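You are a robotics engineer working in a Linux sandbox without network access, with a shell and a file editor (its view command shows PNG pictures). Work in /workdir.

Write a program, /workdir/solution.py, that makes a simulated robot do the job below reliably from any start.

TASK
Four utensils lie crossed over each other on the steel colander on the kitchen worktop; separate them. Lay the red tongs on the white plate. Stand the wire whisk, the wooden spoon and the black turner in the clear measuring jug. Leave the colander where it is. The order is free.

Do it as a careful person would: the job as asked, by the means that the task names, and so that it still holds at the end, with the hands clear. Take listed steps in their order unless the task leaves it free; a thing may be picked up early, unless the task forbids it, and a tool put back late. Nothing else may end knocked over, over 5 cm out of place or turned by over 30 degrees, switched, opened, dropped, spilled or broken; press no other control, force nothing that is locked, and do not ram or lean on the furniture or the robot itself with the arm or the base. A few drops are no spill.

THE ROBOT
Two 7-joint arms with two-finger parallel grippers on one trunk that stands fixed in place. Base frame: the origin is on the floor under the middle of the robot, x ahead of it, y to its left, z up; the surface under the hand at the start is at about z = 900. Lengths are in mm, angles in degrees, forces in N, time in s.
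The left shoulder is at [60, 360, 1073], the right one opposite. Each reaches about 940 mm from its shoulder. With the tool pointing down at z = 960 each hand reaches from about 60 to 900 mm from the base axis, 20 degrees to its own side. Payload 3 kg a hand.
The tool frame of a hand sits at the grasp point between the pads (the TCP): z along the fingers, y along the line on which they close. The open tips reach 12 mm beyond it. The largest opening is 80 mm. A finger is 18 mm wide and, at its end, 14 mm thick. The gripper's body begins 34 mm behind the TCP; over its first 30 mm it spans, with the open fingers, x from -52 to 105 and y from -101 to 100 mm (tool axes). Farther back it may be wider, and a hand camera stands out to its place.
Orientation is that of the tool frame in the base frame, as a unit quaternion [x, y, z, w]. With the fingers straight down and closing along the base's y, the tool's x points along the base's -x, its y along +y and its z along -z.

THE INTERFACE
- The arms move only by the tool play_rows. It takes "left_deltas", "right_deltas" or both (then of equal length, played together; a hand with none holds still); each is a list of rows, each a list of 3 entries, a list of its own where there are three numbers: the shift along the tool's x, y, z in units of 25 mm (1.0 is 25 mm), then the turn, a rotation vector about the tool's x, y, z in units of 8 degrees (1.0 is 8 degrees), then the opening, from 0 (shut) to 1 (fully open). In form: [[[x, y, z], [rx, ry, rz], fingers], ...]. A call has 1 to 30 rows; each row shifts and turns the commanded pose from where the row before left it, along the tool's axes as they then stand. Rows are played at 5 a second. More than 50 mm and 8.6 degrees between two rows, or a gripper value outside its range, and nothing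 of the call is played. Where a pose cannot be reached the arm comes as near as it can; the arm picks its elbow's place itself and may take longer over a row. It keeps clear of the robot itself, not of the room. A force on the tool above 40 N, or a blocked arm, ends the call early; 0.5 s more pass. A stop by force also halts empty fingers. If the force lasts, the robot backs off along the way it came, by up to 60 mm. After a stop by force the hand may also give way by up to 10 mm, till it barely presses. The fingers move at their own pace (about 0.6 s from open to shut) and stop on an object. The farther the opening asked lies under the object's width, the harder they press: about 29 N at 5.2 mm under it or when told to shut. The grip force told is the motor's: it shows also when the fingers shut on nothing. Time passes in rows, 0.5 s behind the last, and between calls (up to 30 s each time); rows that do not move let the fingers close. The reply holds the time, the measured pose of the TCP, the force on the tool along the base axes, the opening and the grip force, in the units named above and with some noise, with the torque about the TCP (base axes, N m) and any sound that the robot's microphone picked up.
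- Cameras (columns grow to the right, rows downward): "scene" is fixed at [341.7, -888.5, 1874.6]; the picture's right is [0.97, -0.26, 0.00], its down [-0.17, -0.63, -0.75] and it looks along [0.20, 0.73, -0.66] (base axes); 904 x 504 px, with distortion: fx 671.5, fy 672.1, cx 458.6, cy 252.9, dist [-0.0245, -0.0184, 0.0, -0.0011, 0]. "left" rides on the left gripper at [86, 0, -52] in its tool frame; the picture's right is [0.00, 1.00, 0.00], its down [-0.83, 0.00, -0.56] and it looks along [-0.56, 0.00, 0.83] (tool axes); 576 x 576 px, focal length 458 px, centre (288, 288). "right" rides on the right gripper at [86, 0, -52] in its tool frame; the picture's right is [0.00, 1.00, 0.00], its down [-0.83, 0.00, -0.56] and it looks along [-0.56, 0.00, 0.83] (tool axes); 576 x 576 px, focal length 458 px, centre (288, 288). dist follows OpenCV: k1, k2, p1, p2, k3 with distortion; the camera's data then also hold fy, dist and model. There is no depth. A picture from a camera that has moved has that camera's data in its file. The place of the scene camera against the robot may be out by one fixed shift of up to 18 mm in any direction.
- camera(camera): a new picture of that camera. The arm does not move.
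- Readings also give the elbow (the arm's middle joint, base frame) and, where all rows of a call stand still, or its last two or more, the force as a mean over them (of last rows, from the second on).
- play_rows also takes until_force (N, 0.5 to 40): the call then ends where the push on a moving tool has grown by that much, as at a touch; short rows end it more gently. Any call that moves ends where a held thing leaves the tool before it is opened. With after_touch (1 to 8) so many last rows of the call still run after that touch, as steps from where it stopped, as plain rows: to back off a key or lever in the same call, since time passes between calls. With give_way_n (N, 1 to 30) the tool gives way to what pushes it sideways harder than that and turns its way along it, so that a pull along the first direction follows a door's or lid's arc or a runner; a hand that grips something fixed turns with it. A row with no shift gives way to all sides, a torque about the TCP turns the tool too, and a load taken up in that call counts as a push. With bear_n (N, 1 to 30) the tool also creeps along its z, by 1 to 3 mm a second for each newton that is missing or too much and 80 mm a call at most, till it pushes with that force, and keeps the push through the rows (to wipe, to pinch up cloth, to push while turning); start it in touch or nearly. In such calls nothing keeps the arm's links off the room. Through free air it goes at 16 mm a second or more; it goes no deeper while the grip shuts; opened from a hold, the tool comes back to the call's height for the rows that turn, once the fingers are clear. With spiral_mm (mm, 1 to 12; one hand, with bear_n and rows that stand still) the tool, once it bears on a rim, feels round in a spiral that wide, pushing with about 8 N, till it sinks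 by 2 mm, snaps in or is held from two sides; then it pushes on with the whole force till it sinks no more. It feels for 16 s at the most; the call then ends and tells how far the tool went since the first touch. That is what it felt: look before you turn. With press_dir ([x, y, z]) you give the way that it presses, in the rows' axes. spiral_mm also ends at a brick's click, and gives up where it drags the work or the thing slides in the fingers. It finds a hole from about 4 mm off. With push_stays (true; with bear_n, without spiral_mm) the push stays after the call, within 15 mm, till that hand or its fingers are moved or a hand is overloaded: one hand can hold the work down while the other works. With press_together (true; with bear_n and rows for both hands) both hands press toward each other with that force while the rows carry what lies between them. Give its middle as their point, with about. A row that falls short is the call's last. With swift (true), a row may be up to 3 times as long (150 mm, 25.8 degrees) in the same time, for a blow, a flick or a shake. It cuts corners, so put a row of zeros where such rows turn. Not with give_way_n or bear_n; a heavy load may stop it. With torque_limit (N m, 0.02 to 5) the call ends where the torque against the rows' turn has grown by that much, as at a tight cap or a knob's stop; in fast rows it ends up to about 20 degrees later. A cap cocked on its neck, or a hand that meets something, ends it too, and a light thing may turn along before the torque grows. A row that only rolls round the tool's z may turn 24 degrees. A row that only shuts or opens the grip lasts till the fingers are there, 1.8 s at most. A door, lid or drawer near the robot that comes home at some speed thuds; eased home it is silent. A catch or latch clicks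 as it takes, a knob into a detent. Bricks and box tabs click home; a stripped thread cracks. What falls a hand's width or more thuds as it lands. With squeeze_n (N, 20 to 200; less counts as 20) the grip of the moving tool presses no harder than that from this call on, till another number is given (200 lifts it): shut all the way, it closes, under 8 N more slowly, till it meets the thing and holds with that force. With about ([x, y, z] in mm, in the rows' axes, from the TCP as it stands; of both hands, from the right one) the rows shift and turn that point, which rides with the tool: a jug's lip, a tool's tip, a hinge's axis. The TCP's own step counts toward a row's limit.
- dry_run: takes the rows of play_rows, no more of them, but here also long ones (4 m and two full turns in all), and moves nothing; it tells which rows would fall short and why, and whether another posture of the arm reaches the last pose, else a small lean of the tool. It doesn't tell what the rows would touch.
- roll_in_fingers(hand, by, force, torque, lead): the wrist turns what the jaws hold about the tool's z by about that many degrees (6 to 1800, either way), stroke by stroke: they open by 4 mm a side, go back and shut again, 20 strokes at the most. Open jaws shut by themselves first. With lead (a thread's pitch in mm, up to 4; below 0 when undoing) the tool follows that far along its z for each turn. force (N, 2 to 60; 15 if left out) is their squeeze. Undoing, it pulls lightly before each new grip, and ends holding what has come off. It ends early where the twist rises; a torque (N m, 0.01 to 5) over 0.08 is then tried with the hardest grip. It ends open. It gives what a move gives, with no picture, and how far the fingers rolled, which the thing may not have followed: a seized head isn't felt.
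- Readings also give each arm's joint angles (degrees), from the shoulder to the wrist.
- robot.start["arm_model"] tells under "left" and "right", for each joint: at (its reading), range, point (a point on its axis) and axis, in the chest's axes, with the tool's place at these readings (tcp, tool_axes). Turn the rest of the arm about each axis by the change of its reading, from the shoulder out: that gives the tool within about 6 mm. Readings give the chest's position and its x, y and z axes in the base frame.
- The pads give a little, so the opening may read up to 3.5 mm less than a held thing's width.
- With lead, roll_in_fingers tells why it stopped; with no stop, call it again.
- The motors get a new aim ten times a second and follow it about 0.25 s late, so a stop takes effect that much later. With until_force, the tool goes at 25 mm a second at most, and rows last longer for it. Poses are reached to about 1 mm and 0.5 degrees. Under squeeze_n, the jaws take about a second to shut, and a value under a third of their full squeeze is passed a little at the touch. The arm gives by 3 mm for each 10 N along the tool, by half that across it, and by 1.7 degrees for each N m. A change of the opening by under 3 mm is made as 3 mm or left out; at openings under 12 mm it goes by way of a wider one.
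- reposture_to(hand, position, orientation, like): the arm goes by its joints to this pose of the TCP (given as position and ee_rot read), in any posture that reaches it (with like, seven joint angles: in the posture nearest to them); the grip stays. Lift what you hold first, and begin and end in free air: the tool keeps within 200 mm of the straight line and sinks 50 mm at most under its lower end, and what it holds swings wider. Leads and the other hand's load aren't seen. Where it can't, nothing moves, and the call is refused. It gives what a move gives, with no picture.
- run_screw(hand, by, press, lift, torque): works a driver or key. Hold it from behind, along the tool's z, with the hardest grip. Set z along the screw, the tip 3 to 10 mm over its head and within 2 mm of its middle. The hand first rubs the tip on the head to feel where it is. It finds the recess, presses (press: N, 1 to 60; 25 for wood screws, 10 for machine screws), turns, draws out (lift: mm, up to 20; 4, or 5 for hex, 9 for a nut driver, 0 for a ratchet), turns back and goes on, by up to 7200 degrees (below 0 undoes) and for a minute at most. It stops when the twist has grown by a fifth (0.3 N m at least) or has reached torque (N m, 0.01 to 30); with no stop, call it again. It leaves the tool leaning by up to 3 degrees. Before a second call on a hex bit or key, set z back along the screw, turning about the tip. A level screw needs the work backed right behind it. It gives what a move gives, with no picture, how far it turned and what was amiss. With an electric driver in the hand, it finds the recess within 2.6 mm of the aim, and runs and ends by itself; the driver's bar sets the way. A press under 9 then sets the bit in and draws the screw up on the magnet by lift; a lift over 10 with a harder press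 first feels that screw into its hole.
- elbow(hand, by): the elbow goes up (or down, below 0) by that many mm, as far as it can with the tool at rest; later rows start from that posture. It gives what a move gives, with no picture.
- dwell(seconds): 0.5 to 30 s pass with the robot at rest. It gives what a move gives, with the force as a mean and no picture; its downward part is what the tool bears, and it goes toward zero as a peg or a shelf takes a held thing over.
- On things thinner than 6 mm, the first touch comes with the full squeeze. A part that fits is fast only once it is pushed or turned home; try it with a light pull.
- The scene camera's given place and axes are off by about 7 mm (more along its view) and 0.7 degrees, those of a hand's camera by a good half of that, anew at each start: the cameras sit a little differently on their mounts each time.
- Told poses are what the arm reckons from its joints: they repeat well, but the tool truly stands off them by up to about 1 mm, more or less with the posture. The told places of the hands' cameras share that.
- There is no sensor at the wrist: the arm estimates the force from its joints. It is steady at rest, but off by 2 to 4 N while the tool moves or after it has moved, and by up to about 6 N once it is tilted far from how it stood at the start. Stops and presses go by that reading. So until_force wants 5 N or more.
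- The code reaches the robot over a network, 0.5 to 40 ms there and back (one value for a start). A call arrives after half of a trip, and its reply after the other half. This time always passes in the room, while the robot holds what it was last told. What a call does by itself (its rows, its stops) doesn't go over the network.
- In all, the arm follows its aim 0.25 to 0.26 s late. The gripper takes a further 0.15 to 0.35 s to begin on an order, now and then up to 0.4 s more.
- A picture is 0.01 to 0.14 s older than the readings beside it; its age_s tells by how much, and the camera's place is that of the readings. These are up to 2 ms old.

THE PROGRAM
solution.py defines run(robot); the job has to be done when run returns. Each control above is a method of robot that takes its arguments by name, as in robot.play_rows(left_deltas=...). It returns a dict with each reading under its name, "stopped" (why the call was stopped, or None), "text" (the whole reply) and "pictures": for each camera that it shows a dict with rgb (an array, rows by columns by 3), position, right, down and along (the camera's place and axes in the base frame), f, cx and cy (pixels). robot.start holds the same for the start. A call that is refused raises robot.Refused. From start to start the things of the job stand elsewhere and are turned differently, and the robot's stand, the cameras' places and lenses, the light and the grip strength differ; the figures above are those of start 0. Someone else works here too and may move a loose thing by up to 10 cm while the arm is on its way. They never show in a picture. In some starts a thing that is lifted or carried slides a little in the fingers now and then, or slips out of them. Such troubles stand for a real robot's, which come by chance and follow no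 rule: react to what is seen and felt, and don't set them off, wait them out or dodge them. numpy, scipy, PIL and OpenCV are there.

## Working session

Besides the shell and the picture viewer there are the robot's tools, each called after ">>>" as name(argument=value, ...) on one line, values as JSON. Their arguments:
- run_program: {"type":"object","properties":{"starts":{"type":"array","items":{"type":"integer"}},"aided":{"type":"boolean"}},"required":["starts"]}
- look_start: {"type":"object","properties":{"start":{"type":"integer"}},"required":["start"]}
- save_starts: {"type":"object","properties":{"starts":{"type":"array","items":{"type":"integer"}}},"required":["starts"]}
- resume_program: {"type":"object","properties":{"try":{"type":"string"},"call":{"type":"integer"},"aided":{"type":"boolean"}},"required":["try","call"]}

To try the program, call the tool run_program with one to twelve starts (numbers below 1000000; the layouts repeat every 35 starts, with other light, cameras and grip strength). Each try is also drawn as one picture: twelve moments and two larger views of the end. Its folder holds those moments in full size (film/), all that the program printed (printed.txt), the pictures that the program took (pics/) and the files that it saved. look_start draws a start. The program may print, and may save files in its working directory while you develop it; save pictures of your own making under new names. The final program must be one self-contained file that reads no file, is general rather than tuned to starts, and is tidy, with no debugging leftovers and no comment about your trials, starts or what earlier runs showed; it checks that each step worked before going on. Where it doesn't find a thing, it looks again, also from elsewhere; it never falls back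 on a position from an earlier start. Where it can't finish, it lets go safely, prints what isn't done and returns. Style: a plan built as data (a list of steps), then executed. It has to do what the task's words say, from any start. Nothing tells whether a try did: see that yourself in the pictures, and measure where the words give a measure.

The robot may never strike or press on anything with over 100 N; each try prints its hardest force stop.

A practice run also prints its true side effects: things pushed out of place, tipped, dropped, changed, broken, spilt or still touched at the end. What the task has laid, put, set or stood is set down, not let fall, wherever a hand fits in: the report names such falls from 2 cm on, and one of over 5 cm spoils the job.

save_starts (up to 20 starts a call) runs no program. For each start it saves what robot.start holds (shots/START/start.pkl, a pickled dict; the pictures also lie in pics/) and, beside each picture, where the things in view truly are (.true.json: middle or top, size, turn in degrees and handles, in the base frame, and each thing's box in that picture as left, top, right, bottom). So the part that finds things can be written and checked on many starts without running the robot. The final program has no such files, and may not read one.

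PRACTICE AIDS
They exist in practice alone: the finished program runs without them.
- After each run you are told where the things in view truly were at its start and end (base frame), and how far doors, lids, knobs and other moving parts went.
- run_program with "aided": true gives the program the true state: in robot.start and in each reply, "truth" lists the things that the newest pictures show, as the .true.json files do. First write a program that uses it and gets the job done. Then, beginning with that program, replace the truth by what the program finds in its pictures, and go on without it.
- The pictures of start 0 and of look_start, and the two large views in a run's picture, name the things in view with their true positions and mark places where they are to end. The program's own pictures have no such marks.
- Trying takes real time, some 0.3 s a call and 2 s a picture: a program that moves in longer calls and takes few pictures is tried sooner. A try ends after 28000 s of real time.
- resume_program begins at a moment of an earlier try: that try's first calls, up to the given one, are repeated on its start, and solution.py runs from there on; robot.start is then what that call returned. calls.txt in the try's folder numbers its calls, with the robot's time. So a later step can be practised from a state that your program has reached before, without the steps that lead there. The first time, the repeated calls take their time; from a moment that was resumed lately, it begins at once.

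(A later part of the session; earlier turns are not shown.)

```bash
cd /workdir && wc -l src/*.py dev/*.py && cat src/p0_head.py src/p1_arm.py src/p2_things.py
```

```text
    88 src/p0_head.py
   123 src/p1_arm.py
    77 src/p2_things.py
   181 src/p3_world.py
   379 src/p4_plan.py
    62 src/p5_rig.py
   233 src/p6_views.py
   260 src/p7_eyes.py
   305 src/p8_job.py
    88 dev/aided.py
    50 dev/cal.py
    26 dev/cam.py
    24 dev/colours.py
    11 dev/data.py
    45 dev/kin.py
    19 dev/m1.py
    25 dev/m2.py
    39 dev/padfit.py
    40 dev/replay.py
     6 dev/sub.py
    21 dev/tilt.py
    31 dev/truth.py
    43 dev/x2.py
    54 dev/x3.py
  2230 total
"""Clear four utensils off a colander: the tongs onto the plate, the others into the measuring jug.

Lengths are in mm and angles in degrees.  Poses are 4 x 4 matrices in the robot's base frame.
"""
from collections import Counter
from dataclasses import dataclass, field, replace
from functools import cache

import cv2
import numpy as np
from scipy.optimize import least_squares, minimize
from scipy.spatial.transform import Rotation

HANDS = ("left", "right")
OTHER = {"left": "right", "right": "left"}
UP = np.array([0.0, 0.0, 1.0])


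class Trouble(Exception):
    """A step did not work out; the message says why."""


# ---------------------------------------------------------------------------------- geometry

def unit(v):
    return v / np.maximum(np.linalg.norm(v, axis=-1, keepdims=True), 1e-9)


def dot(a, b):
    return np.einsum("...i,...i->...", a, b)


def heading(angle):
    a = np.radians(angle)
    return np.stack([np.cos(a), np.sin(a), np.zeros_like(a)], -1)


def turn(axes, *angles):
    """Rotation matrices from Euler angles, which may be arrays."""
    angles = np.stack(np.broadcast_arrays(*angles), -1).astype(float)
    flat = Rotation.from_euler(axes, angles.reshape(-1, len(axes)), degrees=True).as_matrix()
    return flat.reshape(angles.shape[:-1] + (3, 3))


def pose(position=(0, 0, 0), rotation=np.eye(3)):
    position = np.asarray(position, float)
    out = np.zeros(np.broadcast_shapes(position.shape[:-1], rotation.shape[:-2]) + (4, 4))
    out[..., :3, :3], out[..., :3, 3], out[..., 3, 3] = rotation, position, 1
    return out


def inverse(poses):
    back = np.swapaxes(poses[..., :3, :3], -1, -2)
    return pose(-(back @ poses[..., :3, 3:])[..., 0], back)


def apply(poses, points):
    """Points (n, 3) carried by poses (..., 4, 4): (..., n, 3)."""
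    return points @ np.swapaxes(poses[..., :3, :3], -1, -2) + poses[..., None, :3, 3]


def shifted(poses, offset):
    return pose(poses[..., :3, 3] + offset, poses[..., :3, :3])


def angle_between(a, b):
    return np.degrees(np.arccos(np.clip(dot(unit(a), unit(b)), -1, 1)))


def realigned(old, new):
    """The pose old with the origin and the x axis of new, turned no more than that takes."""
    return pose(new[:3, 3], Rotation.align_vectors([new[:3, 0]], [old[:3, 0]])[0].as_matrix() @ old[:3, :3])


def on_axis(at, *distances):
    """Points along the x axis of a pose."""
    return at[:3, 3] + np.outer(distances, at[:3, 0])


def grid(*axes):
    """All combinations of the values along the axes, one flat array for each axis."""
    return [a.ravel() for a in np.meshgrid(*axes, indexing="ij")]


def beads(start, end, radius, count):
    """A row of balls (x, y, z, radius)."""
    return [(*p, radius) for p in np.linspace(start, end, count)]


# ---------------------------------------------------------------------------------- the arms

UPPER_ARM, FOREARM, ELBOW_OFFSET, WRIST_OFFSET, TOOL_LENGTH = 316.0, 384.0, 82.5, 88.0, 207.0
LINKS = [(0, 0, 0), (0, 0, -1), (0, UPPER_ARM, 1), (ELBOW_OFFSET, 0, 1),      # offset, length, sine of the twist
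         (-ELBOW_OFFSET, FOREARM, -1), (0, 0, 1), (WRIST_OFFSET, 0, 1)]
FLANGE = pose((0, 0, TOOL_LENGTH), turn("z", 180))
JOINT_SENSE = {"left": np.array([-1, 1, -1, -1, -1, -1, -1]), "right": np.array([1, 1, 1, -1, 1, -1, 1])}
JOINT_ZERO = np.array([0, 0, 0, 0, 0, 180, 0])

# Balls that cover each link, in that link's frame.
LINK_BALLS = [
    beads((0, 0, -290), (0, 0, -120), 75, 3) + [(0, -70, 0, 62)],
    [(0, 0, 0, 66), (0, 0, 70, 62), (0, -110, 0, 62), (0, -180, 0, 62)],
    [(0, 0, -80, 62), (40, 25, -35, 60), (82, 55, 0, 58)],
    [(0, 0, 0, 60), (0, 0, 55, 58), (-45, 45, 25, 60), (-82, 95, 0, 62)],
    [(0, 0, -230, 62), (0, 25, -185, 58), (0, 60, -145, 42), (0, 82, -105, 36), (0, 88, -60, 38),
     (0, 78, 0, 54), (0, 35, 0, 54)],
    [(0, 0, 5, 54), (45, 5, 0, 54), (88, 38, 0, 52), (88, -15, 0, 52)],
    [(0, 0, 80, 50)] + beads((0, -55, 82), (0, 55, 82), 34, 2),
]
# The gripper's body, the block on its back and the camera on its stalk, in the tool frame.
HAND_BALLS = np.array(
    beads((0, -86, -52), (0, 86, -52), 20, 11) + beads((0, -76, -80), (0, 76, -80), 33, 6)
    + beads((-40, 0, -66), (-40, 0, -92), 20, 2) + [(90, 0, -56, 25)] + beads((68, 0, -70), (42, 0, -88), 13, 3))


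def finger_balls(opening):
    side = [(x, y, 9, 3) for x in (-6.5, 6.5) for y in (2.5, 11.5)]
    side += [(x, y, z, r) for x in (-3, 3) for y, z, r in ((7, 4, 8), (8, -6, 9), (12, -18, 11), (15, -29, 12))]
    return np.array([(x, s * (opening / 2 + y), z, r) for s in (-1, 1) for x, y, z, r in side])


class Arm:
    """Kinematics of one arm.  Joint angles are as the robot reads them, and may come in batches."""

    def __init__(self, hand, start):
        model = start["arm_model"][hand]
        self.hand = hand
        self.sense = JOINT_SENSE[hand]
        self.shoulder = np.add(start["chest position"], model["point"][0])
        self.low, self.high = np.array(model["range"], float).T

    def frames(self, joints):
        """The frames of the seven links and of the tool."""
        q = np.radians(np.asarray(joints, float) * self.sense + JOINT_ZERO)
        cos, sin = np.cos(q), np.sin(q)
        out = np.empty(q.shape[:-1] + (8, 4, 4))
        last = pose(self.shoulder)
        for i, (offset, length, twist) in enumerate(LINKS):
            step = np.zeros(q.shape[:-1] + (4, 4))
            across, along = (2, 1) if twist else (1, 2)
            step[..., 0, 0], step[..., 0, 1], step[..., 0, 3], step[..., 3, 3] = cos[..., i], -sin[..., i], offset, 1
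            step[..., across, 0], step[..., across, 1] = (twist or 1) * sin[..., i], (twist or 1) * cos[..., i]
            step[..., along, 2], step[..., along, 3] = -twist or 1, (-twist or 1) * length
            last = out[..., i, :, :] = last @ step
        out[..., 7, :, :] = last @ FLANGE
        return out

    def tool(self, joints):
        return self.frames(joints)[..., 7, :, :]

    def balls(self, joints):
        """The centres of the links' balls, and the tool's pose."""
        frames = self.frames(joints)
        parts = [apply(frames[..., i, :, :], np.array(b, float)[:, :3]) for i, b in enumerate(LINK_BALLS)]
        return np.concatenate(parts, -2), frames[..., 7, :, :]

    def slack(self, joints):
        """How far the nearest joint is from its stop."""
        return np.minimum(joints - self.low, self.high - joints).min(-1)

    def postures(self, tools, step=6.0, slack=7.0):
        """Postures that reach the tool poses, swept over the last joint: (index of the pose, joints)."""
        index, last = grid(np.arange(len(tools)), np.arange(self.low[6] + slack, self.high[6] - slack, step))
        flange = (tools @ inverse(FLANGE))[index]
        q7 = np.radians(last * self.sense[6])[:, None]
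        x6, y6 = np.cos(q7) * flange[:, :3, 0] - np.sin(q7) * flange[:, :3, 1], -flange[:, :3, 2]
        reach = flange[:, :3, 3] - WRIST_OFFSET * x6 - self.shoulder
        l1, l2 = np.hypot(UPPER_ARM, ELBOW_OFFSET), np.hypot(FOREARM, ELBOW_OFFSET)
        stretched = np.arctan2(ELBOW_OFFSET, UPPER_ARM) + np.arctan2(ELBOW_OFFSET, FOREARM)
        found = []
        with np.errstate(invalid="ignore"):
            q4 = -stretched - np.arccos((dot(reach, reach) - l1 ** 2 - l2 ** 2) / (2 * l1 * l2))
            s4, c4 = np.sin(q4)[:, None], np.cos(q4)[:, None]
            side = UPPER_ARM * s4 + ELBOW_OFFSET * (c4 - 1)
            ahead = UPPER_ARM * c4 - ELBOW_OFFSET * s4 + FOREARM
            rx, ry = dot(reach, x6), dot(reach, y6)
            for wrist in (1, -1):
                q6 = np.arctan2(rx, ry) + wrist * np.arccos(ahead[:, 0] / np.hypot(rx, ry))
                s6, c6 = np.sin(q6)[:, None], np.cos(q6)[:, None]
                y4, x5 = s6 * x6 + c6 * y6, c6 * x6 - s6 * y6
                x4 = (reach - ahead * y4) / side
                z4 = np.cross(x4, y4)
                q5 = np.arctan2(-dot(x5, z4), dot(x5, x4))
                x3, z3 = c4 * x4 - s4 * y4, s4 * x4 + c4 * y4
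                for k in (1, -1):
                    q = np.stack([np.arctan2(k * z3[:, 1], k * z3[:, 0]), k * np.arccos(z3[:, 2]),
                                  np.arctan2(-k * z4[:, 2], -k * x3[:, 2]), q4, q5, q6, q7[:, 0]], -1)
                    q = ((np.degrees(q) - JOINT_ZERO) * self.sense - self.low) % 360 + self.low
                    good = (self.slack(q) >= slack) & (q[:, 3] > np.degrees(stretched) + slack)
                    found.append((index[good], q[good]))
        return np.concatenate([f[0] for f in found]), np.concatenate([f[1] for f in found])

    def follow(self, joints, tools):
        """The posture that the least joint motion gives for nearby tool poses, and whether it gets there."""
        q = np.array(joints, float)
        for _ in range(10):
            frames = self.frames(q)
            tool = frames[..., 7, :, :]
            twist = np.cross(tool[..., :3, :3], tools[..., :3, :3], axis=-2).sum(-1) / 2
            error = np.concatenate([(tools[..., :3, 3] - tool[..., :3, 3]) / 300, twist], -1)
            if np.abs(error).max(initial=0) < 3e-4:
                break
            axes = frames[..., :7, :3, 2] * self.sense[:, None]
            lever = (tool[..., None, :3, 3] - frames[..., :7, :3, 3]) / 300
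            jac = np.concatenate([np.cross(axes, lever), axes], -1)
            gram = np.swapaxes(jac, -1, -2) @ jac + 1e-3 * np.eye(6)
            change = np.degrees(jac @ np.linalg.solve(gram, error[..., None]))[..., 0]
            change /= np.maximum(np.abs(change).max(-1, keepdims=True) / 12, 1)
            q = np.clip(q + change, self.low + 1, self.high - 1)
        return q, np.abs(error).max(-1) < 4e-3


# ---------------------------------------------------------------------------------- the things

TOP = 900.0                                     # height of the worktop
WORKTOP = (-592.0, -595.0)                      # its front edge (x) and its edge at the hob (y)
# Kitchen frame: origin under the corner of the back wall and the side panel, x into the wall, y into the panel.
FURNITURE = np.array([
    [(-610, -3000, 0), (500, 0, TOP)], [(-650, -3000, 0), (500, 0, 885)],         # worktop and hob, knobs below
    [(-4, -3000, 0), (500, 1500, 3000)], [(-3000, -3000, 0), (500, -1500, 3000)],  # walls
    [(-604, -2, 0), (500, 1500, 3000)], [(-658, 18, 0), (500, 1500, 3000)],       # side panel, fridge
    [(-700, 52, 0), (-600, 98, 1300)],                                            # fridge handles
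    [(-334, -3000, 1387), (500, 0, 3000)], [(-380, -3000, 1425), (500, 0, 3000)],  # cupboard and hood, microwave
    [(-450, -3000, 1650), (500, -560, 3000)], [(-3000, -3000, 0), (500, 1500, 760)]], float)
UNSEEN_THINGS = np.array([(-640, -1100, 0), (0, 0, 1100)], float)                 # shunned till they are found

RIM_RADIUS, RIM_HEIGHT = 118.0, 1025.0          # the colander; its ears lie along its own x
COLANDER_WALL = np.array([(0, 922), (48, 922), (82, 946), (103, 980), (111, 1022), (RIM_RADIUS - 2, 1023)], float)
COLANDER_EARS = np.array([b for s in (-1, 1) for b in beads((145 * s, -26, 1021), (145 * s, 26, 1021), 5, 7)
                          + beads((120 * s, -30, 1021), (140 * s, -30, 1021), 5, 3)
                          + beads((120 * s, 30, 1021), (140 * s, 30, 1021), 5, 3)])
COLANDER_BULK = np.array([(*60 * heading(way)[:2], 975, 44) for way in np.arange(0.0, 360, 45)])
JUG_FOOT, JUG_MOUTH, JUG_FLOOR, JUG_RIM = 49.5, 59.5, 905.0, 1045.0       # its handle lies along its own x
JUG_WALL = np.array([(0, JUG_FLOOR - 2), (JUG_FOOT - 1, JUG_FLOOR - 2), (JUG_MOUTH - 1, JUG_RIM - 2)])
JUG_HANDLE = np.array(beads((68, 0, 1032), (94, 0, 1028), 11, 3) + beads((96, 0, 1010), (96, 0, 935), 11, 5)
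                      + [(-64, 0, 1038, 8)])
PLATE_RADIUS, PLATE_RIM = 112.0, 924.0
PLATE_WALL = np.array([(0, 906), (70, 906), (PLATE_RADIUS - 2, PLATE_RIM - 2)])
VESSELS = {"colander": (COLANDER_WALL, COLANDER_EARS), "jug": (JUG_WALL, JUG_HANDLE), "plate": (PLATE_WALL, None)}


@dataclass
class Utensil:
    """In a utensil's frame x runs from the handle's end to the head, and z is up when it lies flat."""
    length: float
    balance: float          # where its weight acts
    slope: float            # by how much the head stands up on a flat top
    is_round: bool          # whether the fingers may come from any side
    balls: np.ndarray
    grips: list             # places for the fingers: (x, z, width)


def tongs_balls(spread):
    arms = [b for s in (-1, 1) for z in (-5, 5) for b in beads((40, 6 * s, z), (226, s * (4 + 0.77 * spread), z), 6, 14)]
    heads = [b for s in (-1, 1) for z in (-7, 7)
             for b in beads((238, s * (4 + 0.82 * spread), z), (278, s * (4 + spread), z), 8, 4)]
    return np.array([(8, 0, 0, 9), (25, 0, -7, 10), (25, 0, 7, 10)] + arms + heads)


UTENSILS = {
    "tongs": Utensil(287, 130, 0, False, tongs_balls(28), [(x, 0, 10 + 0.21 * x) for x in range(55, 216, 10)]),
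    "whisk": Utensil(
        293, 130, 4.7, True,
        np.array([(4, 0, 0, 5)] + beads((17, 0, 0), (112, 0, 0), 10.5, 9)
                 + [(x, 0, 0, r) for x, r in ((126, 9), (140, 11), (155, 14), (172, 18), (190, 22), (212, 26), (235, 29),
                                              (252, 29), (272, 21))]),
        [(x, 0, 20) for x in range(28, 109, 10)]
        + [(x, 0, w) for x, w in ((175, 37), (190, 44), (202, 48), (215, 52), (230, 56), (240, 58), (250, 58))]),
    "spoon": Utensil(
        299, 165, 0.5, True,
        np.array(beads((6, 0, 0), (214, 0, 0), 6.5, 22)
                 + [(x, y * w, 2, 8) for x, w in ((228, 8), (243, 14), (258, 16), (274, 14), (289, 5)) for y in (-1, 0, 1)]),
        [(x, 0, 12) for x in range(21, 205, 10)] + [(258, 1, 48)]),
    "turner": Utensil(
        327, 150, 1.0, False,
        np.array([b for y in (-4, 4) for b in beads((9, y, 0), (117, y, 2), 7.5, 10)]
                 + beads((128, 0, 4), (190, 0, 6), 5, 8) + beads((199, 0, 5), (226, 0, -2), 5, 4)
                 + [(x, y * w, -5, 6) for x, w in ((238, 20), (252, 32), (270, 32), (288, 32), (305, 32), (321, 30))
                    for y in (-1, -0.5, 0, 0.5, 1)]),
        [(x, 1, 21) for x in range(22, 115, 10)] + [(x, 5, 9.5) for x in range(141, 202, 10)]),
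}


@dataclass
class Layout:
    """Where things are known to be."""
    kitchen: np.ndarray = None
    things: dict = field(default_factory=dict)
```

```bash
cd /workdir && cat src/p6_views.py
```

```text
# ---------------------------------------------------------------------------------- outlines

def trace(corners, reach=0.0, weight=1.0, step=14.0):
    """A line through corners (x, y, z, three half axes, angle), cut into short pieces.

    A corner is that point of its ellipsoid which, to the eye, stands out farthest at that angle from the shape's axis.
    Colours are compared reach mm to either side of the line.  The thing lies on the line's right.
    """
    corners = np.array([(*corner, 0, 0, 0, 0)[:7] for corner in corners], float)
    change = np.diff(corners, axis=0)
    counts = np.maximum(np.linalg.norm(change[:, :3], axis=1) / step, np.abs(change[:, 6]) / 24)
    rows = np.concatenate([np.linspace(a, b, max(round(count), 1), endpoint=False)
                           for a, b, count in zip(corners, corners[1:], counts)] + [corners[-1:]])
    return np.column_stack([rows, np.full(len(rows), reach), weight * (np.arange(len(rows)) < len(rows) - 1)])


def both_sides(corners, *options, **more):
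    """A line, and its mirror image about the shape's axis."""
    line = trace(corners, *options, **more)
    back = line[::-1] * [1, -1, 1, 1, 1, 1, -1, 1, 1]
    back[:, 8] = line[:, 8]
    return np.concatenate([line, back])


def arc(radius, height, count, *options, start=180, end=0):
    return both_sides(radius * heading(np.linspace(start, end, count + 1)) + height * UP, *options, step=np.inf)


@dataclass
class Tint:
    """A colour in hues, how much it varies, and how small a step toward it counts in full."""
    colour: tuple
    spread: tuple
    step: float = 1.0
    strict: float = 0.5     # what it costs if the thing is not of this colour


class Shape:
    """How a thing looks.  freedom: the shifts and turns, in its own frame, that move its outline by about 1 mm."""

    def __init__(self, tint, freedom, *lines, axis=(1, 0, 0)):
        rows = np.concatenate(lines).astype(np.float32)
        self.tint, self.freedom, self.axis = tint, np.array(freedom, float), np.array(axis, np.float32)
        self.centres, self.radii, self.angles = rows[:, :3], rows[:, 3:6], np.radians(rows[:, 6:7])
        self.reach, self.weights = rows[:-1, 7], rows[:-1, 8] / rows[:, 8].sum()
        self.middle = (self.centres.min(0) + self.centres.max(0)) / 2

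    def seen_from(self, eyes):
        """The corners as each eye sees them, and how squarely it does."""
        sight = unit(self.centres - eyes[:, None])
        lengthwise = sight @ self.axis
        way = (np.cos(self.angles) * (self.axis - lengthwise[..., None] * sight)
               + np.sin(self.angles) * (sight @ np.cross(self.axis, np.eye(3, dtype=np.float32))))
        square = np.where(self.radii.any(1), np.minimum(4 * (1 - lengthwise ** 2), 1), 1)
        return self.centres + self.radii * unit(self.radii * way), square


def tongs_shape(spread):
    def arm(x, side, *rest):
        return (x, side * (4.0 + spread * (x - 18) / 255), 0, *rest)

    lines = [both_sides([(13, 0, 0, 8, 8, 3, 180), (13, 0, 0, 8, 8, 3, 120)], 1.5)]
    for s in (-1, 1):
        for sense in (1, -1):
            lines += [trace([arm(x, s, *radii, sense * angle) for x, *radii, angle in corners][::sense], reach, step=21)
                      for reach, corners in (
                          (2, [(44, 0, 2.5, 9.5, 90), (190, 0, 2, 9.5, 90)]), (0, [(191, 0, 1.5, 7, 90), (232, 0, 1.5, 6, 90)]),
                          (2.5, [(259, 28, 4, 15, angle) for angle in (130, 105, 90, 75, 50, 0)]))]
    return Shape(Tint((-1.35, 1.2, 0.72), (0.6, 0.3, 0.35)), (1.4, 1, 1, 1.5, 0.5, 0.5), *lines)


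def balloon(share, weight):
    return both_sides([(x, 0, 0, long * share ** 0.3, share * r, share * r, angle) for x, long, r, angle in (
        (128, 0, 6.5, 90), (150, 0, 11, 90), (180, 0, 19, 90), (206, 0, 25, 90), (236, 52, 29, 97), (236, 52, 29, 78),
        (236, 52, 29, 60), (236, 52, 29, 36))], 0, weight)


BLACK = Tint((-1.7, 0.08, 0.1), (0.5, 0.22, 0.25))
PAD_LINES = ([(2.5, 40, 12.3), (6, 40, 12.2), (8.5, 49.5, 10.5), (8.5, 49.6, -4.8)], [(8.5, 49.6, -4.8), (8.5, 40.2, -4.8)],
             [(-7.9, 40, 5.9), (-7.7, 40, 9.1), (-5.6, 40, 11.6), (-1.6, 40, 12.2)],
             [(8.5, 48.3, -5), (-8.4, 48.2, -5), (-8.4, 40.1, -4.8), (-8.1, 40, 1.5)])
PADS = Shape(BLACK, (1, 1, 1, 0, 0, 0), *[both_sides(line, reach, step=2.2) for line, reach in zip(PAD_LINES, (0.8, 0, 0.8, 0.8))])
SHUT_TONGS = tongs_shape(1)
SHAPES = {
    "kitchen": Shape(Tint((-0.65, 0.21, 0.6), (0.7, 0.25, 0.25)), (1, 1, 0, 0, 0, 0.2), trace(
        [(0, 0, TOP), (0, WORKTOP[1], TOP), (*WORKTOP, TOP), (WORKTOP[0], 0, TOP), (0, 0, TOP)], 14, step=35)),
    "plate": Shape(Tint((-0.3, 0.03, 0.06), (0.5, 0.25, 0.22)), (1, 1, 0, 0, 0, 0), arc(110.5, PLATE_RIM, 24, 9)),
    "colander": Shape(
        Tint((-0.9, 0.08, 0.12), (1.2, 0.25, 0.25), strict=0.2), (1, 1, 0, 0, 0, 0.7),
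        arc(118, 1024, 24, 5), arc(110, 1024, 20, 0, 0.7),
        *[both_sides([(s * x, y, 1022) for x, y in ((120, 30), (136, 29), (144, 24), (146, 14), (146, 0))], step=8)
          for s in (-1, 1)], axis=UP),
    "jug": Shape(
        Tint((-0.4, 0.0, 0.0), (2.0, 0.3, 0.3), step=0.3, strict=0), (1, 1, 0, 0, 0, 1.2),
        arc(59, JUG_RIM, 15, 4, start=140), both_sides([(-72, 0, 1044), (-69, 8, 1044), (-46, 37, 1045)], 4, step=10),
        arc(48, TOP + 3, 12, 4), both_sides([(0, 0, 908, 50, 50, 0, 90), (0, 0, 1030, 58, 58, 0, 90)], 4),
        both_sides([(62, 10, 1039), (82, 10, 1037), (94, 10, 1022), (96, 9, 930)], 0, 0.7), axis=UP),
    "tongs": tongs_shape(28),
    "whisk": Shape(
        Tint((-0.35, 0.04, 0.06), (0.9, 0.25, 0.22), strict=0.3), (1.4, 1, 1, 0, 0.5, 0.5),
        both_sides([(11, 0, 0, 1, 10, 10, 180), (11, 0, 0, 1, 10, 10, 90), (117, 0, 0, 0, 10, 10, 90)], 3, step=10),
        both_sides([(117, 0, 0, 5, 10, 10, 90), (117, 0, 0, 5, 10, 10, 45)], 2), balloon(1, 1), balloon(0.55, 0.4)),
    "spoon": Shape(
        Tint((-0.8, 0.42, 0.6), (0.7, 0.2, 0.3), step=0.5), (1.4, 1, 1, 3, 0.5, 0.5),
        both_sides([(5, 0, 0, 5, 6.3, 6.3, 180), (5, 0, 0, 5, 6.3, 6.3, 90), (214, 0, 0, 0, 6.3, 6.3, 90)], 3),
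        both_sides([(258, 0, 1.5, 41, 24, 5, angle) for angle in (145, 125, 110, 97, 84, 70, 52, 28, 0)], 3)),
    "turner": Shape(
        BLACK, (1.4, 1, 1, 2, 0.5, 0.5),
        both_sides([(10, 0, 0, 12, 12, 6, 180), (10, 0, 0, 12, 12, 6, 90), (55, 0, 1, 0, 11.5, 7, 90), (119, 0, 2, 0, 9, 6, 90)], 3),
        both_sides([(123, 0, 3.5, 0, 4.7, 2.5, 90), (160, 0, 5, 0, 4.7, 2.5, 90), (192, 0, 3, 0, 4.7, 2.5, 90),
                    (220, 0, -3, 0, 4.7, 2.5, 90)], 2),
        both_sides([(224, 7, -7), (228, 20, -7), (248, 32, -6), (270, 36, -5), (316, 37, -2), (325, 28, -2), (325, 0, -2)], 3)),
}


# ---------------------------------------------------------------------------------- pictures

def camera_pose(picture):
    return pose(picture["position"], np.column_stack([picture["right"], picture["down"], picture["along"]]))


def blurred(image, sigma):
    return cv2.GaussianBlur(image, (0, 0), sigma)


def sample(image, spots):
    """The image's values at spots (n, m), given as column + 1j * row; 0 outside."""
    spots = np.ascontiguousarray(spots, np.complex64)
    return cv2.remap(image, spots.view(np.float32).reshape(*spots.shape, 2), None, cv2.INTER_LINEAR)


def hues(rgb):
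    """Lightness, redness and yellowness, on scales that a camera's gains only shift."""
    mix = np.array([(0.3, 0.45, 0.25), (1, -1, 0), (0.5, 0.5, -1)], np.float32)
    return np.log((rgb.astype(np.float32) + 20) / 275) @ mix.T


def thin_edges(colours):
    """Edges one pixel wide, as vectors: their strength, up to 1, at twice their angle."""
    smooth = blurred(colours, 0.8)
    run = cv2.Sobel(smooth, -1, 0, 1, scale=1 / 8) - 1j * cv2.Sobel(smooth, -1, 1, 0, scale=1 / 8)
    double = (run * run).sum(-1)
    power = np.abs(double) + 1e-9
    rows, columns = np.indices(power.shape)
    across = 1j * np.sqrt(double / power)
    crest = np.all([power >= sample(power, columns + 1j * rows + side * across) for side in (-1, 1)], 0)
    edges = 1.4 * crest * double / (power + blurred(power, 3) + 0.008 ** 2 + 6 * np.median(power))
    return np.dstack([edges.real, edges.imag]).astype(np.float32)


class View:
    """A picture without its distortion, and the pose of the camera that took it."""

    def __init__(self, name, picture):
        self.name, self.camera, self.focal = name, camera_pose(picture), picture["f"]
        self.centre = complex(picture["cx"] - 0.5, picture["cy"] - 0.5)
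        rgb = np.asarray(picture["rgb"])
        if picture.get("dist") is not None:
            lens, plain = (np.array([(self.focal, 0, self.centre.real), (0, fy, self.centre.imag), (0, 0, 1)])
                           for fy in (picture.get("fy", self.focal), self.focal))
            source = cv2.initUndistortRectifyMap(lens, np.array(picture["dist"]), None, plain, rgb.shape[1::-1], cv2.CV_32FC1)
            rgb = cv2.remap(rgb, *source, cv2.INTER_CUBIC, borderMode=cv2.BORDER_REPLICATE)
        self.rgb, self.colours = rgb, hues(rgb)
        self.glare = cv2.erode((rgb.min(-1) > 248).astype(np.uint8), np.ones((9, 9), np.uint8)) > 0
        self.edges = thin_edges(self.colours)
        self.maps = {}

    def edge_map(self, sigma):
        if sigma not in self.maps:
            wide = blurred(self.edges, sigma) * np.float32(sigma * 2.5)
            size = np.linalg.norm(wide, axis=-1, keepdims=True) + 1e-6
            self.maps[sigma] = wide * np.tanh(size) / size
        return self.maps[sigma]

    def tint_map(self, tint, sigma):
        """How far each pixel is from the tint."""
        if (tint.colour, sigma) not in self.maps:
            off = (blurred(self.colours, 0.7) - np.float32(tint.colour)) / np.float32(tint.spread)
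            self.maps[tint.colour, sigma] = blurred(np.minimum(np.sqrt(dot(off, off)), 4), sigma / 2)
        return self.maps[tint.colour, sigma]

    def project(self, seen):
        """The spots and depths of points given in the camera's frame."""
        depth = np.maximum(seen[..., 2], 1)
        return self.centre + (seen[..., 0] + 1j * seen[..., 1]) * (self.focal / depth), depth

    def cover(self, balls):
        """For each pixel, the depth at which the balls begin to hide things."""
        spots, depths = self.project(apply(inverse(self.camera), balls[:, :3]))
        image = np.full(self.rgb.shape[:2], 9999, np.float32)
        for i in np.argsort(-depths):
            if depths[i] > balls[i, 3] and abs(spots[i]) < 9999:
                cv2.circle(image, (round(spots[i].real), round(spots[i].imag)), round(self.focal * balls[i, 3] / depths[i]),
                           float(depths[i]), -1)
        image[self.glare] = 0
        return image

    def pieces(self, shape, poses):
        """The pieces of the shape's outline at each pose: their spots, directions, depths and weights."""
        local = (inverse(self.camera) @ poses).astype(np.float32)
        corners, square = shape.seen_from(-(local[:, None, :3, 3] @ local[:, :3, :3])[:, 0])
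        spots, depth = self.project(corners @ np.swapaxes(local[:, :3, :3], 1, 2) + local[:, None, :3, 3])
        run = np.diff(spots, axis=1)
        return spots[:, :-1] + run / 2, run / (np.abs(run) + 1e-6), depth[:, 1:], square[:, 1:] * shape.weights

    def evidence(self, shape, poses, tolerance, cover):
        """How well the picture bears out each pose (up to 1), and what share of the outline it shows."""
        spots, run, depth, weight = self.pieces(shape, poses)
        weight *= (sample(cover, spots) > depth) & (depth > 40)
        sigma = 1.7 * 2 ** (min(round(np.log2(1 + (tolerance * self.focal / np.median(depth[::7]) / 1.7) ** 2)), 6) / 2)
        edge, double = sample(self.edge_map(sigma), spots), run * run
        edge = edge[..., 0] * double.real + edge[..., 1] * double.imag
        inward = 1j * run * np.maximum(shape.reach * self.focal / depth, np.float32(0.7 * sigma))
        inside, outside = (sample(self.tint_map(shape.tint, sigma), spots + side * inward) for side in (1, -1))
        colour = np.tanh((outside - inside) / shape.tint.step) / 2 - shape.tint.strict * np.clip(inside - 1.3, 0, 1)
        return dot(weight, np.where(shape.reach > 0, edge / 2 + colour, edge)), weight.sum(1)


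def nudges(steps, pivot=np.zeros(3)):
    """Poses from steps (..., 6): a shift, and a rotation vector in degrees about the pivot."""
    rotation = Rotation.from_rotvec(steps[..., 3:].reshape(-1, 3), degrees=True).as_matrix().reshape(*steps.shape[:-1], 3, 3)
    return pose(steps[..., :3] + pivot - rotation @ pivot, rotation)


def climb(rate, spread, rng, rounds=12, count=150):
    """The step for which rate(steps) is highest, sought by drawing steps ever closer round the best."""
    middle, scatter = np.zeros(len(spread)), np.diag(spread)
    for _ in range(rounds):
        steps = middle + rng.normal(size=(count, len(scatter))) @ scatter
        best = steps[np.argsort(-rate(steps))[:count // 7]]
        middle, scatter = best.mean(0), (best - middle) / len(best) ** 0.5
    return middle
```

```bash
cd /workdir && cat src/p7_eyes.py
```

```text
def no_bias(_):
    return 0.0


class Match:
    """Fits a shape to several views at once.  bias(poses) adds what is known beforehand to their evidence."""

    def __init__(self, shape, views, blockers, rng):
        self.shape, self.rng = shape, rng
        self.views = [(view, view.cover(blockers)) for view in views]

    def evidence(self, poses, tolerance):
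        """The views' evidence for each pose, and how much of the outline they show, both summed."""
        batches = np.array_split(poses, len(poses) // 2000 + 1)
        return sum(np.concatenate([view.evidence(self.shape, batch, tolerance, cover) for batch in batches], 1)
                   for view, cover in self.views)

    def around(self, at, size, count):
        """Poses scattered round at."""
        steps = self.rng.normal(size=at.shape[:-2] + (count, 6)) * self.shape.freedom * size
        steps[..., 0, :] = 0
        return at[..., None, :, :] @ nudges(steps, self.shape.middle)

    def search(self, poses, tolerance, keep, bias=no_bias):
        """Let the best of the poses improve step by step, ever fewer of them, till one is left."""
        poses, finest = poses[np.argsort(-self.evidence(poses, tolerance)[0])[:keep]], tolerance / 4
        while len(poses) > 1:
            tried = self.around(poses, tolerance / 2, int(np.clip(2400 / len(poses), 16, 60)))
            flat = tried.reshape(-1, 4, 4)
            scores = (self.evidence(flat, tolerance)[0] + bias(flat)).reshape(len(poses), -1)
            best = np.argsort(-scores.max(1))[:int(0.55 * len(poses))]
            poses, tolerance = tried[best, scores.argmax(1)[best]], max(0.8 * tolerance, finest)
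        return self.polish(poses[0], tolerance, bias)

    def polish(self, at, tolerance, bias):
        """The best pose close to at, turned any way round the shape's axis."""
        def rate(poses):
            return self.evidence(poses, tolerance)[0] + bias(poses)

        if self.shape.freedom[3:] @ self.shape.axis:
            spun = at @ nudges(np.outer(np.arange(0, 360, 4), np.append([0, 0, 0], self.shape.axis)))
            at = spun[rate(spun).argmax()]
        for tolerance in (tolerance, 0.4 * tolerance):
            step = climb(lambda steps: rate(at @ nudges(steps, self.shape.middle)), self.shape.freedom * tolerance, self.rng)
            at = at @ nudges(step, self.shape.middle)
        return at

    def finding(self, at):
        each = np.array([view.evidence(self.shape, at[None], 1.0, cover) for view, cover in self.views])[..., 0]
        distances = [np.linalg.norm(view.camera[:3, 3] - apply(at, self.shape.middle[None])) for view, _ in self.views]
        return Finding(at, *each.sum(0), each[:, 0] @ (400 / np.maximum(distances, 250)) ** 2)


@dataclass
class Finding:
    at: np.ndarray
    score: float
    shown: float
    clarity: float          # the score, with near views counting more

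    @property
    def quality(self):
        return self.score / (self.shown + 0.15)


# ---------------------------------------------------------------------------------- where things may be

def nearness(old, stations, weight):
    """A bias for poses whose stations (distance along the axis, leeway) stay where they were."""
    points, leeway = np.outer([s[0] for s in stations], [1, 0, 0]), np.array([s[1] for s in stations])

    def bias(poses):
        square = ((apply(poses, points) - apply(old, points)) ** 2).sum(-1)
        spin = 1 - poses[:, :3, 1] @ old[:3, 1]
        return -weight * ((square / (square + leeway ** 2)).sum(-1) + np.minimum(8 * spin, 0.5))
    return bias


def support(name, obstacles):
    """A bias for poses in which both halves of the utensil rest on something."""
    balls = UTENSILS[name].balls
    halves = balls[balls[:, 0] < UTENSILS[name].balance], balls[balls[:, 0] >= UTENSILS[name].balance]

    def bias(poses):
        gaps = np.array([obstacles.gap_at(poses, half) for half in halves])
        return -0.12 * (gaps ** 2 / (gaps ** 2 + 3.0 ** 2)).sum(0)
    return bias


def spots_on_top(kitchen, count, rng):
    return apply(kitchen, rng.uniform((WORKTOP[0], -1100, 0), (-30, -30, 0), (count, 3)))


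def spots_round(centre, radius, count, rng):
    return centre + radius * np.sqrt(rng.random((count, 1))) * heading(rng.uniform(0, 360, count))


def lying(name, middles, rng):
    """Poses of a utensil that lies about level, its middle at these points."""
    count, utensil = len(middles), UTENSILS[name]
    spin = rng.normal(0, 6, count) + 180 * (name == "turner") * (rng.random(count) < 0.2)
    rotation = turn("ZYX", rng.uniform(0, 360, count), rng.normal(-utensil.slope, 1.5, count), spin)
    return pose(middles, rotation) @ pose((-utensil.length / 2, 0, 0))


def leaning(name, centre, wall, reach, count, rng):
    """Poses of a utensil that leans on a vessel's rim, one end resting within reach of its centre."""
    foot = spots_round(centre, reach, count, rng)
    foot[:, 2] = np.interp(np.hypot(*(foot - centre).T[:2]), *wall.T, right=TOP) + 7
    axis = unit(centre + (wall[-1, 0] - 5) * heading(rng.uniform(0, 360, count)) + (wall[-1, 1] + 6) * UP - foot)
    head_down = rng.random((count, 1)) < 0.35
    foot, axis = foot + head_down * UTENSILS[name].length * axis, np.where(head_down, -axis, axis)
    return pose(foot, turn("ZYX", np.degrees(np.arctan2(axis[:, 1], axis[:, 0])), -np.degrees(np.arcsin(axis[:, 2])),
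                           rng.uniform(0, 360, count)))


def guesses(name, layout, rng):
    """Groups of poses that a thing may have, the likeliest group first."""
    if name in VESSELS:
        yield pose(spots_on_top(layout.kitchen, 30000, rng), turn("z", rng.uniform(0, 360, 30000)))
        return
    centres = {vessel: layout.things[vessel][:3, 3] for vessel in VESSELS if vessel in layout.things}
    if "colander" in centres:
        yield lying(name, spots_round(centres["colander"], 135, 40000, rng) + rng.uniform(1029, 1053, (40000, 1)) * UP, rng)
    if "jug" in centres:
        yield leaning(name, centres["jug"], JUG_WALL, JUG_FOOT - 6, 15000, rng)
    if "plate" in centres:
        yield np.concatenate([lying(name, spots_round(centres["plate"], 110, 20000, rng) + (PLATE_RIM + 10) * UP, rng),
                              leaning(name, centres["plate"], PLATE_WALL, 300, 15000, rng)])
    yield lying(name, spots_on_top(layout.kitchen, 120000, rng) + (TOP + 8 + 2.5 * UTENSILS[name].slope) * UP, rng)
    if "colander" in centres:
        yield np.concatenate([leaning(name, centres["colander"], COLANDER_WALL, reach, 40000, rng) for reach in (110, 340)])


def upright(name, at):
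    """The same pose with z as far up as the utensil's symmetry allows."""
    if name == "whisk":
        return at @ pose(rotation=turn("x", np.degrees(np.arctan2(-at[2, 1], at[2, 2]))))
    return at @ pose(rotation=turn("x", 180)) if name in ("tongs", "spoon") and at[2, 2] < 0 else at


# ---------------------------------------------------------------------------------- the eyes

CAMERAS = (*HANDS, "scene")
LOOKING_ORDER = ("colander", "plate", "jug", "spoon", "turner", "tongs", "whisk")     # what bears others comes first
GOOD_QUALITY = {"kitchen": 0.3, "colander": 0.2, "plate": 0.4, "jug": 0.2,
                "spoon": 0.25, "turner": 0.2, "tongs": 0.25, "whisk": 0.28}
COLANDER_SHELL = np.array([(*r * heading(way)[:2], z, 13) for r, z in ((60, 925), (80, 945), (93, 968), (101, 990), (104, 1010))
                           for way in np.arange(0.0, 360, 11)])


class Eyes:
    """Keeps the layout up to date with what the cameras show."""

    def __init__(self, rig, layout):
        self.rig, self.layout = rig, layout
        self.rng = np.random.default_rng(0)
        self.scene_camera = camera_pose(rig.robot.start["pictures"]["scene"])
        self.clarity = Counter()        # how clearly each vessel has been seen where it is
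        self.views = []
        for hand in HANDS:
            self.calibrate(hand, View(hand, rig.robot.start["pictures"][hand]))

    def calibrate(self, hand, view):
        """Find how a hand's camera really sits from where it shows the open fingers."""
        match = Match(PADS, [view], np.zeros((0, 4)), self.rng)
        pads = match.finding(match.search(match.around(self.rig.tool(hand), 6, 20000), 0.8, 60))
        if pads.quality > 0.3:
            self.rig.mounts[hand] = inverse(pads.at) @ view.camera

    def take_pictures(self):
        self.views = [View(name, self.rig.robot.camera(camera=name)["pictures"][name]) for name in CAMERAS]
        for view in self.views:
            view.camera = self.rig.tool(view.name) @ self.rig.mounts[view.name] if view.name in HANDS else self.scene_camera

    def blockers(self, name):
        """Balls round whatever may hide the thing."""
        balls = []
        for hand in HANDS:
            links, tool = self.rig.arms[hand].balls(self.rig.joints(hand))
            balls += [np.column_stack([links, LINK_RADII]), placed(hand_balls(self.rig.width(hand)), tool)]
        for other, at in self.layout.things.items():
            if other != name and other in UTENSILS:
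                balls.append(placed(UTENSILS[other].balls[UTENSILS[other].balls[:, 3] < 15], at))
            elif other != name and other == "colander":
                balls.append(placed(COLANDER_SHELL, at))
        return np.concatenate(balls)

    def match(self, name, views):
        return Match(SHAPES[name], views, self.blockers(name), self.rng)

    def find_kitchen(self):
        """Find the worktop before the robot, and with it how the scene camera really stands."""
        self.take_pictures()
        match, count = self.match("kitchen", self.views[:2]), 60000
        stands = pose(self.rng.uniform((-1450, -900, 0), (-750, 300, 0), (count, 3)), turn("z", self.rng.uniform(-70, 70, count)))
        found = match.finding(match.search(inverse(stands), 14, 200))
        self.found = {"kitchen": found}
        if found.quality < GOOD_QUALITY["kitchen"] / 2:
            raise Trouble("the worktop is not in sight")
        self.layout.kitchen = found.at
        self.align_scene((16, 8, 4))

    def align_scene(self, tolerances):
        """Shift and turn the scene camera till it shows the known things where they are."""
        view = self.views[-1]
        known = [(self.match(name, [view]), at) for name, at in {"kitchen": self.layout.kitchen, **self.layout.things}.items()]
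        pivot = apply(inverse(view.camera) @ self.layout.kitchen, SHAPES["kitchen"].middle[None])[0]
        spread = np.array([1, 1, 1.5, 0.06, 0.06, 0.06])
        for tolerance in tolerances:
            def rate(steps):
                back = view.camera @ inverse(view.camera @ nudges(steps, pivot))
                return (sum(match.evidence(back @ at, tolerance)[0] for match, at in known)
                        - 0.01 * ((steps / spread / tolerance) ** 2).sum(1))
            self.scene_camera = view.camera = view.camera @ nudges(climb(rate, spread * tolerance, self.rng), pivot)

    def look(self, held=None):
        """Take new pictures and bring the layout up to date.  With held (hand, name, pose in it), gives that pose anew."""
        self.take_pictures()
        for name in LOOKING_ORDER:
            if not held or name != held[1]:
                self.update(name)
        self.align_scene((2,))
        return held and self.find_in_hand(*held)

    def update(self, name):
        """Follow a thing that has stayed about where it was; else seek it; forget it if it is plainly gone."""
        things, good = self.layout.things, GOOD_QUALITY[name]
        match, old, bias = self.match(name, self.views), things.get(name), no_bias
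        if name in UTENSILS:
            bias = support(name, surroundings(self.layout, LOOKING_ORDER[LOOKING_ORDER.index(name):]))
        near = far = None
        if old is not None:
            stay = nearness(old, [(0, 5), (UTENSILS[name].length if name in UTENSILS else 0, 5)], 0.05)
            near = match.finding(match.search(match.around(old, 4, 600), 4, 8, lambda poses: stay(poses) + bias(poses)))
        if near is None or (near.quality < 1.3 * good and near.shown > 0.3):
            for group in guesses(name, self.layout, self.rng):
                found = match.finding(match.search(group, 8, 200, bias))
                far = max(filter(None, (far, found)), key=lambda f: f.score)
                if far.quality > 1.3 * good and far.shown > 1:
                    break
        self.found[name] = near, far
        if far and far.quality > good and far.score > max(1.2 * good, 1.3 * near.score + 0.4 * good if near else 0):
            things[name], self.clarity[name] = upright(name, far.at), far.clarity
        elif near and near.quality < good / 3 and near.shown > 1:
            del things[name]
        elif near and near.quality > 0.7 * good and (name in UTENSILS or near.clarity > 0.8 * self.clarity[name]
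                                                     or moved_by(name, old, near.at) > 7):
            things[name], self.clarity[name] = upright(name, near.at), near.clarity

    def find_in_hand(self, hand, name, in_hand):
        match = Match(SHUT_TONGS if name == "tongs" else SHAPES[name], self.views, self.blockers(name), self.rng)
        tool = self.rig.tool(hand)
        stay = nearness(tool @ in_hand, [(inverse(in_hand)[0, 3], 4), (0, 15), (UTENSILS[name].length, 15)], 0.05)
        steps = self.rng.normal(size=(8000, 6)) * (6, 1, 4, 4, 20, 4) * self.rng.random((8000, 1)) ** 0.5
        found = match.finding(match.search(tool @ nudges(steps) @ in_hand, 5, 100, stay))
        self.found[name] = found, None
        return inverse(tool) @ found.at
```

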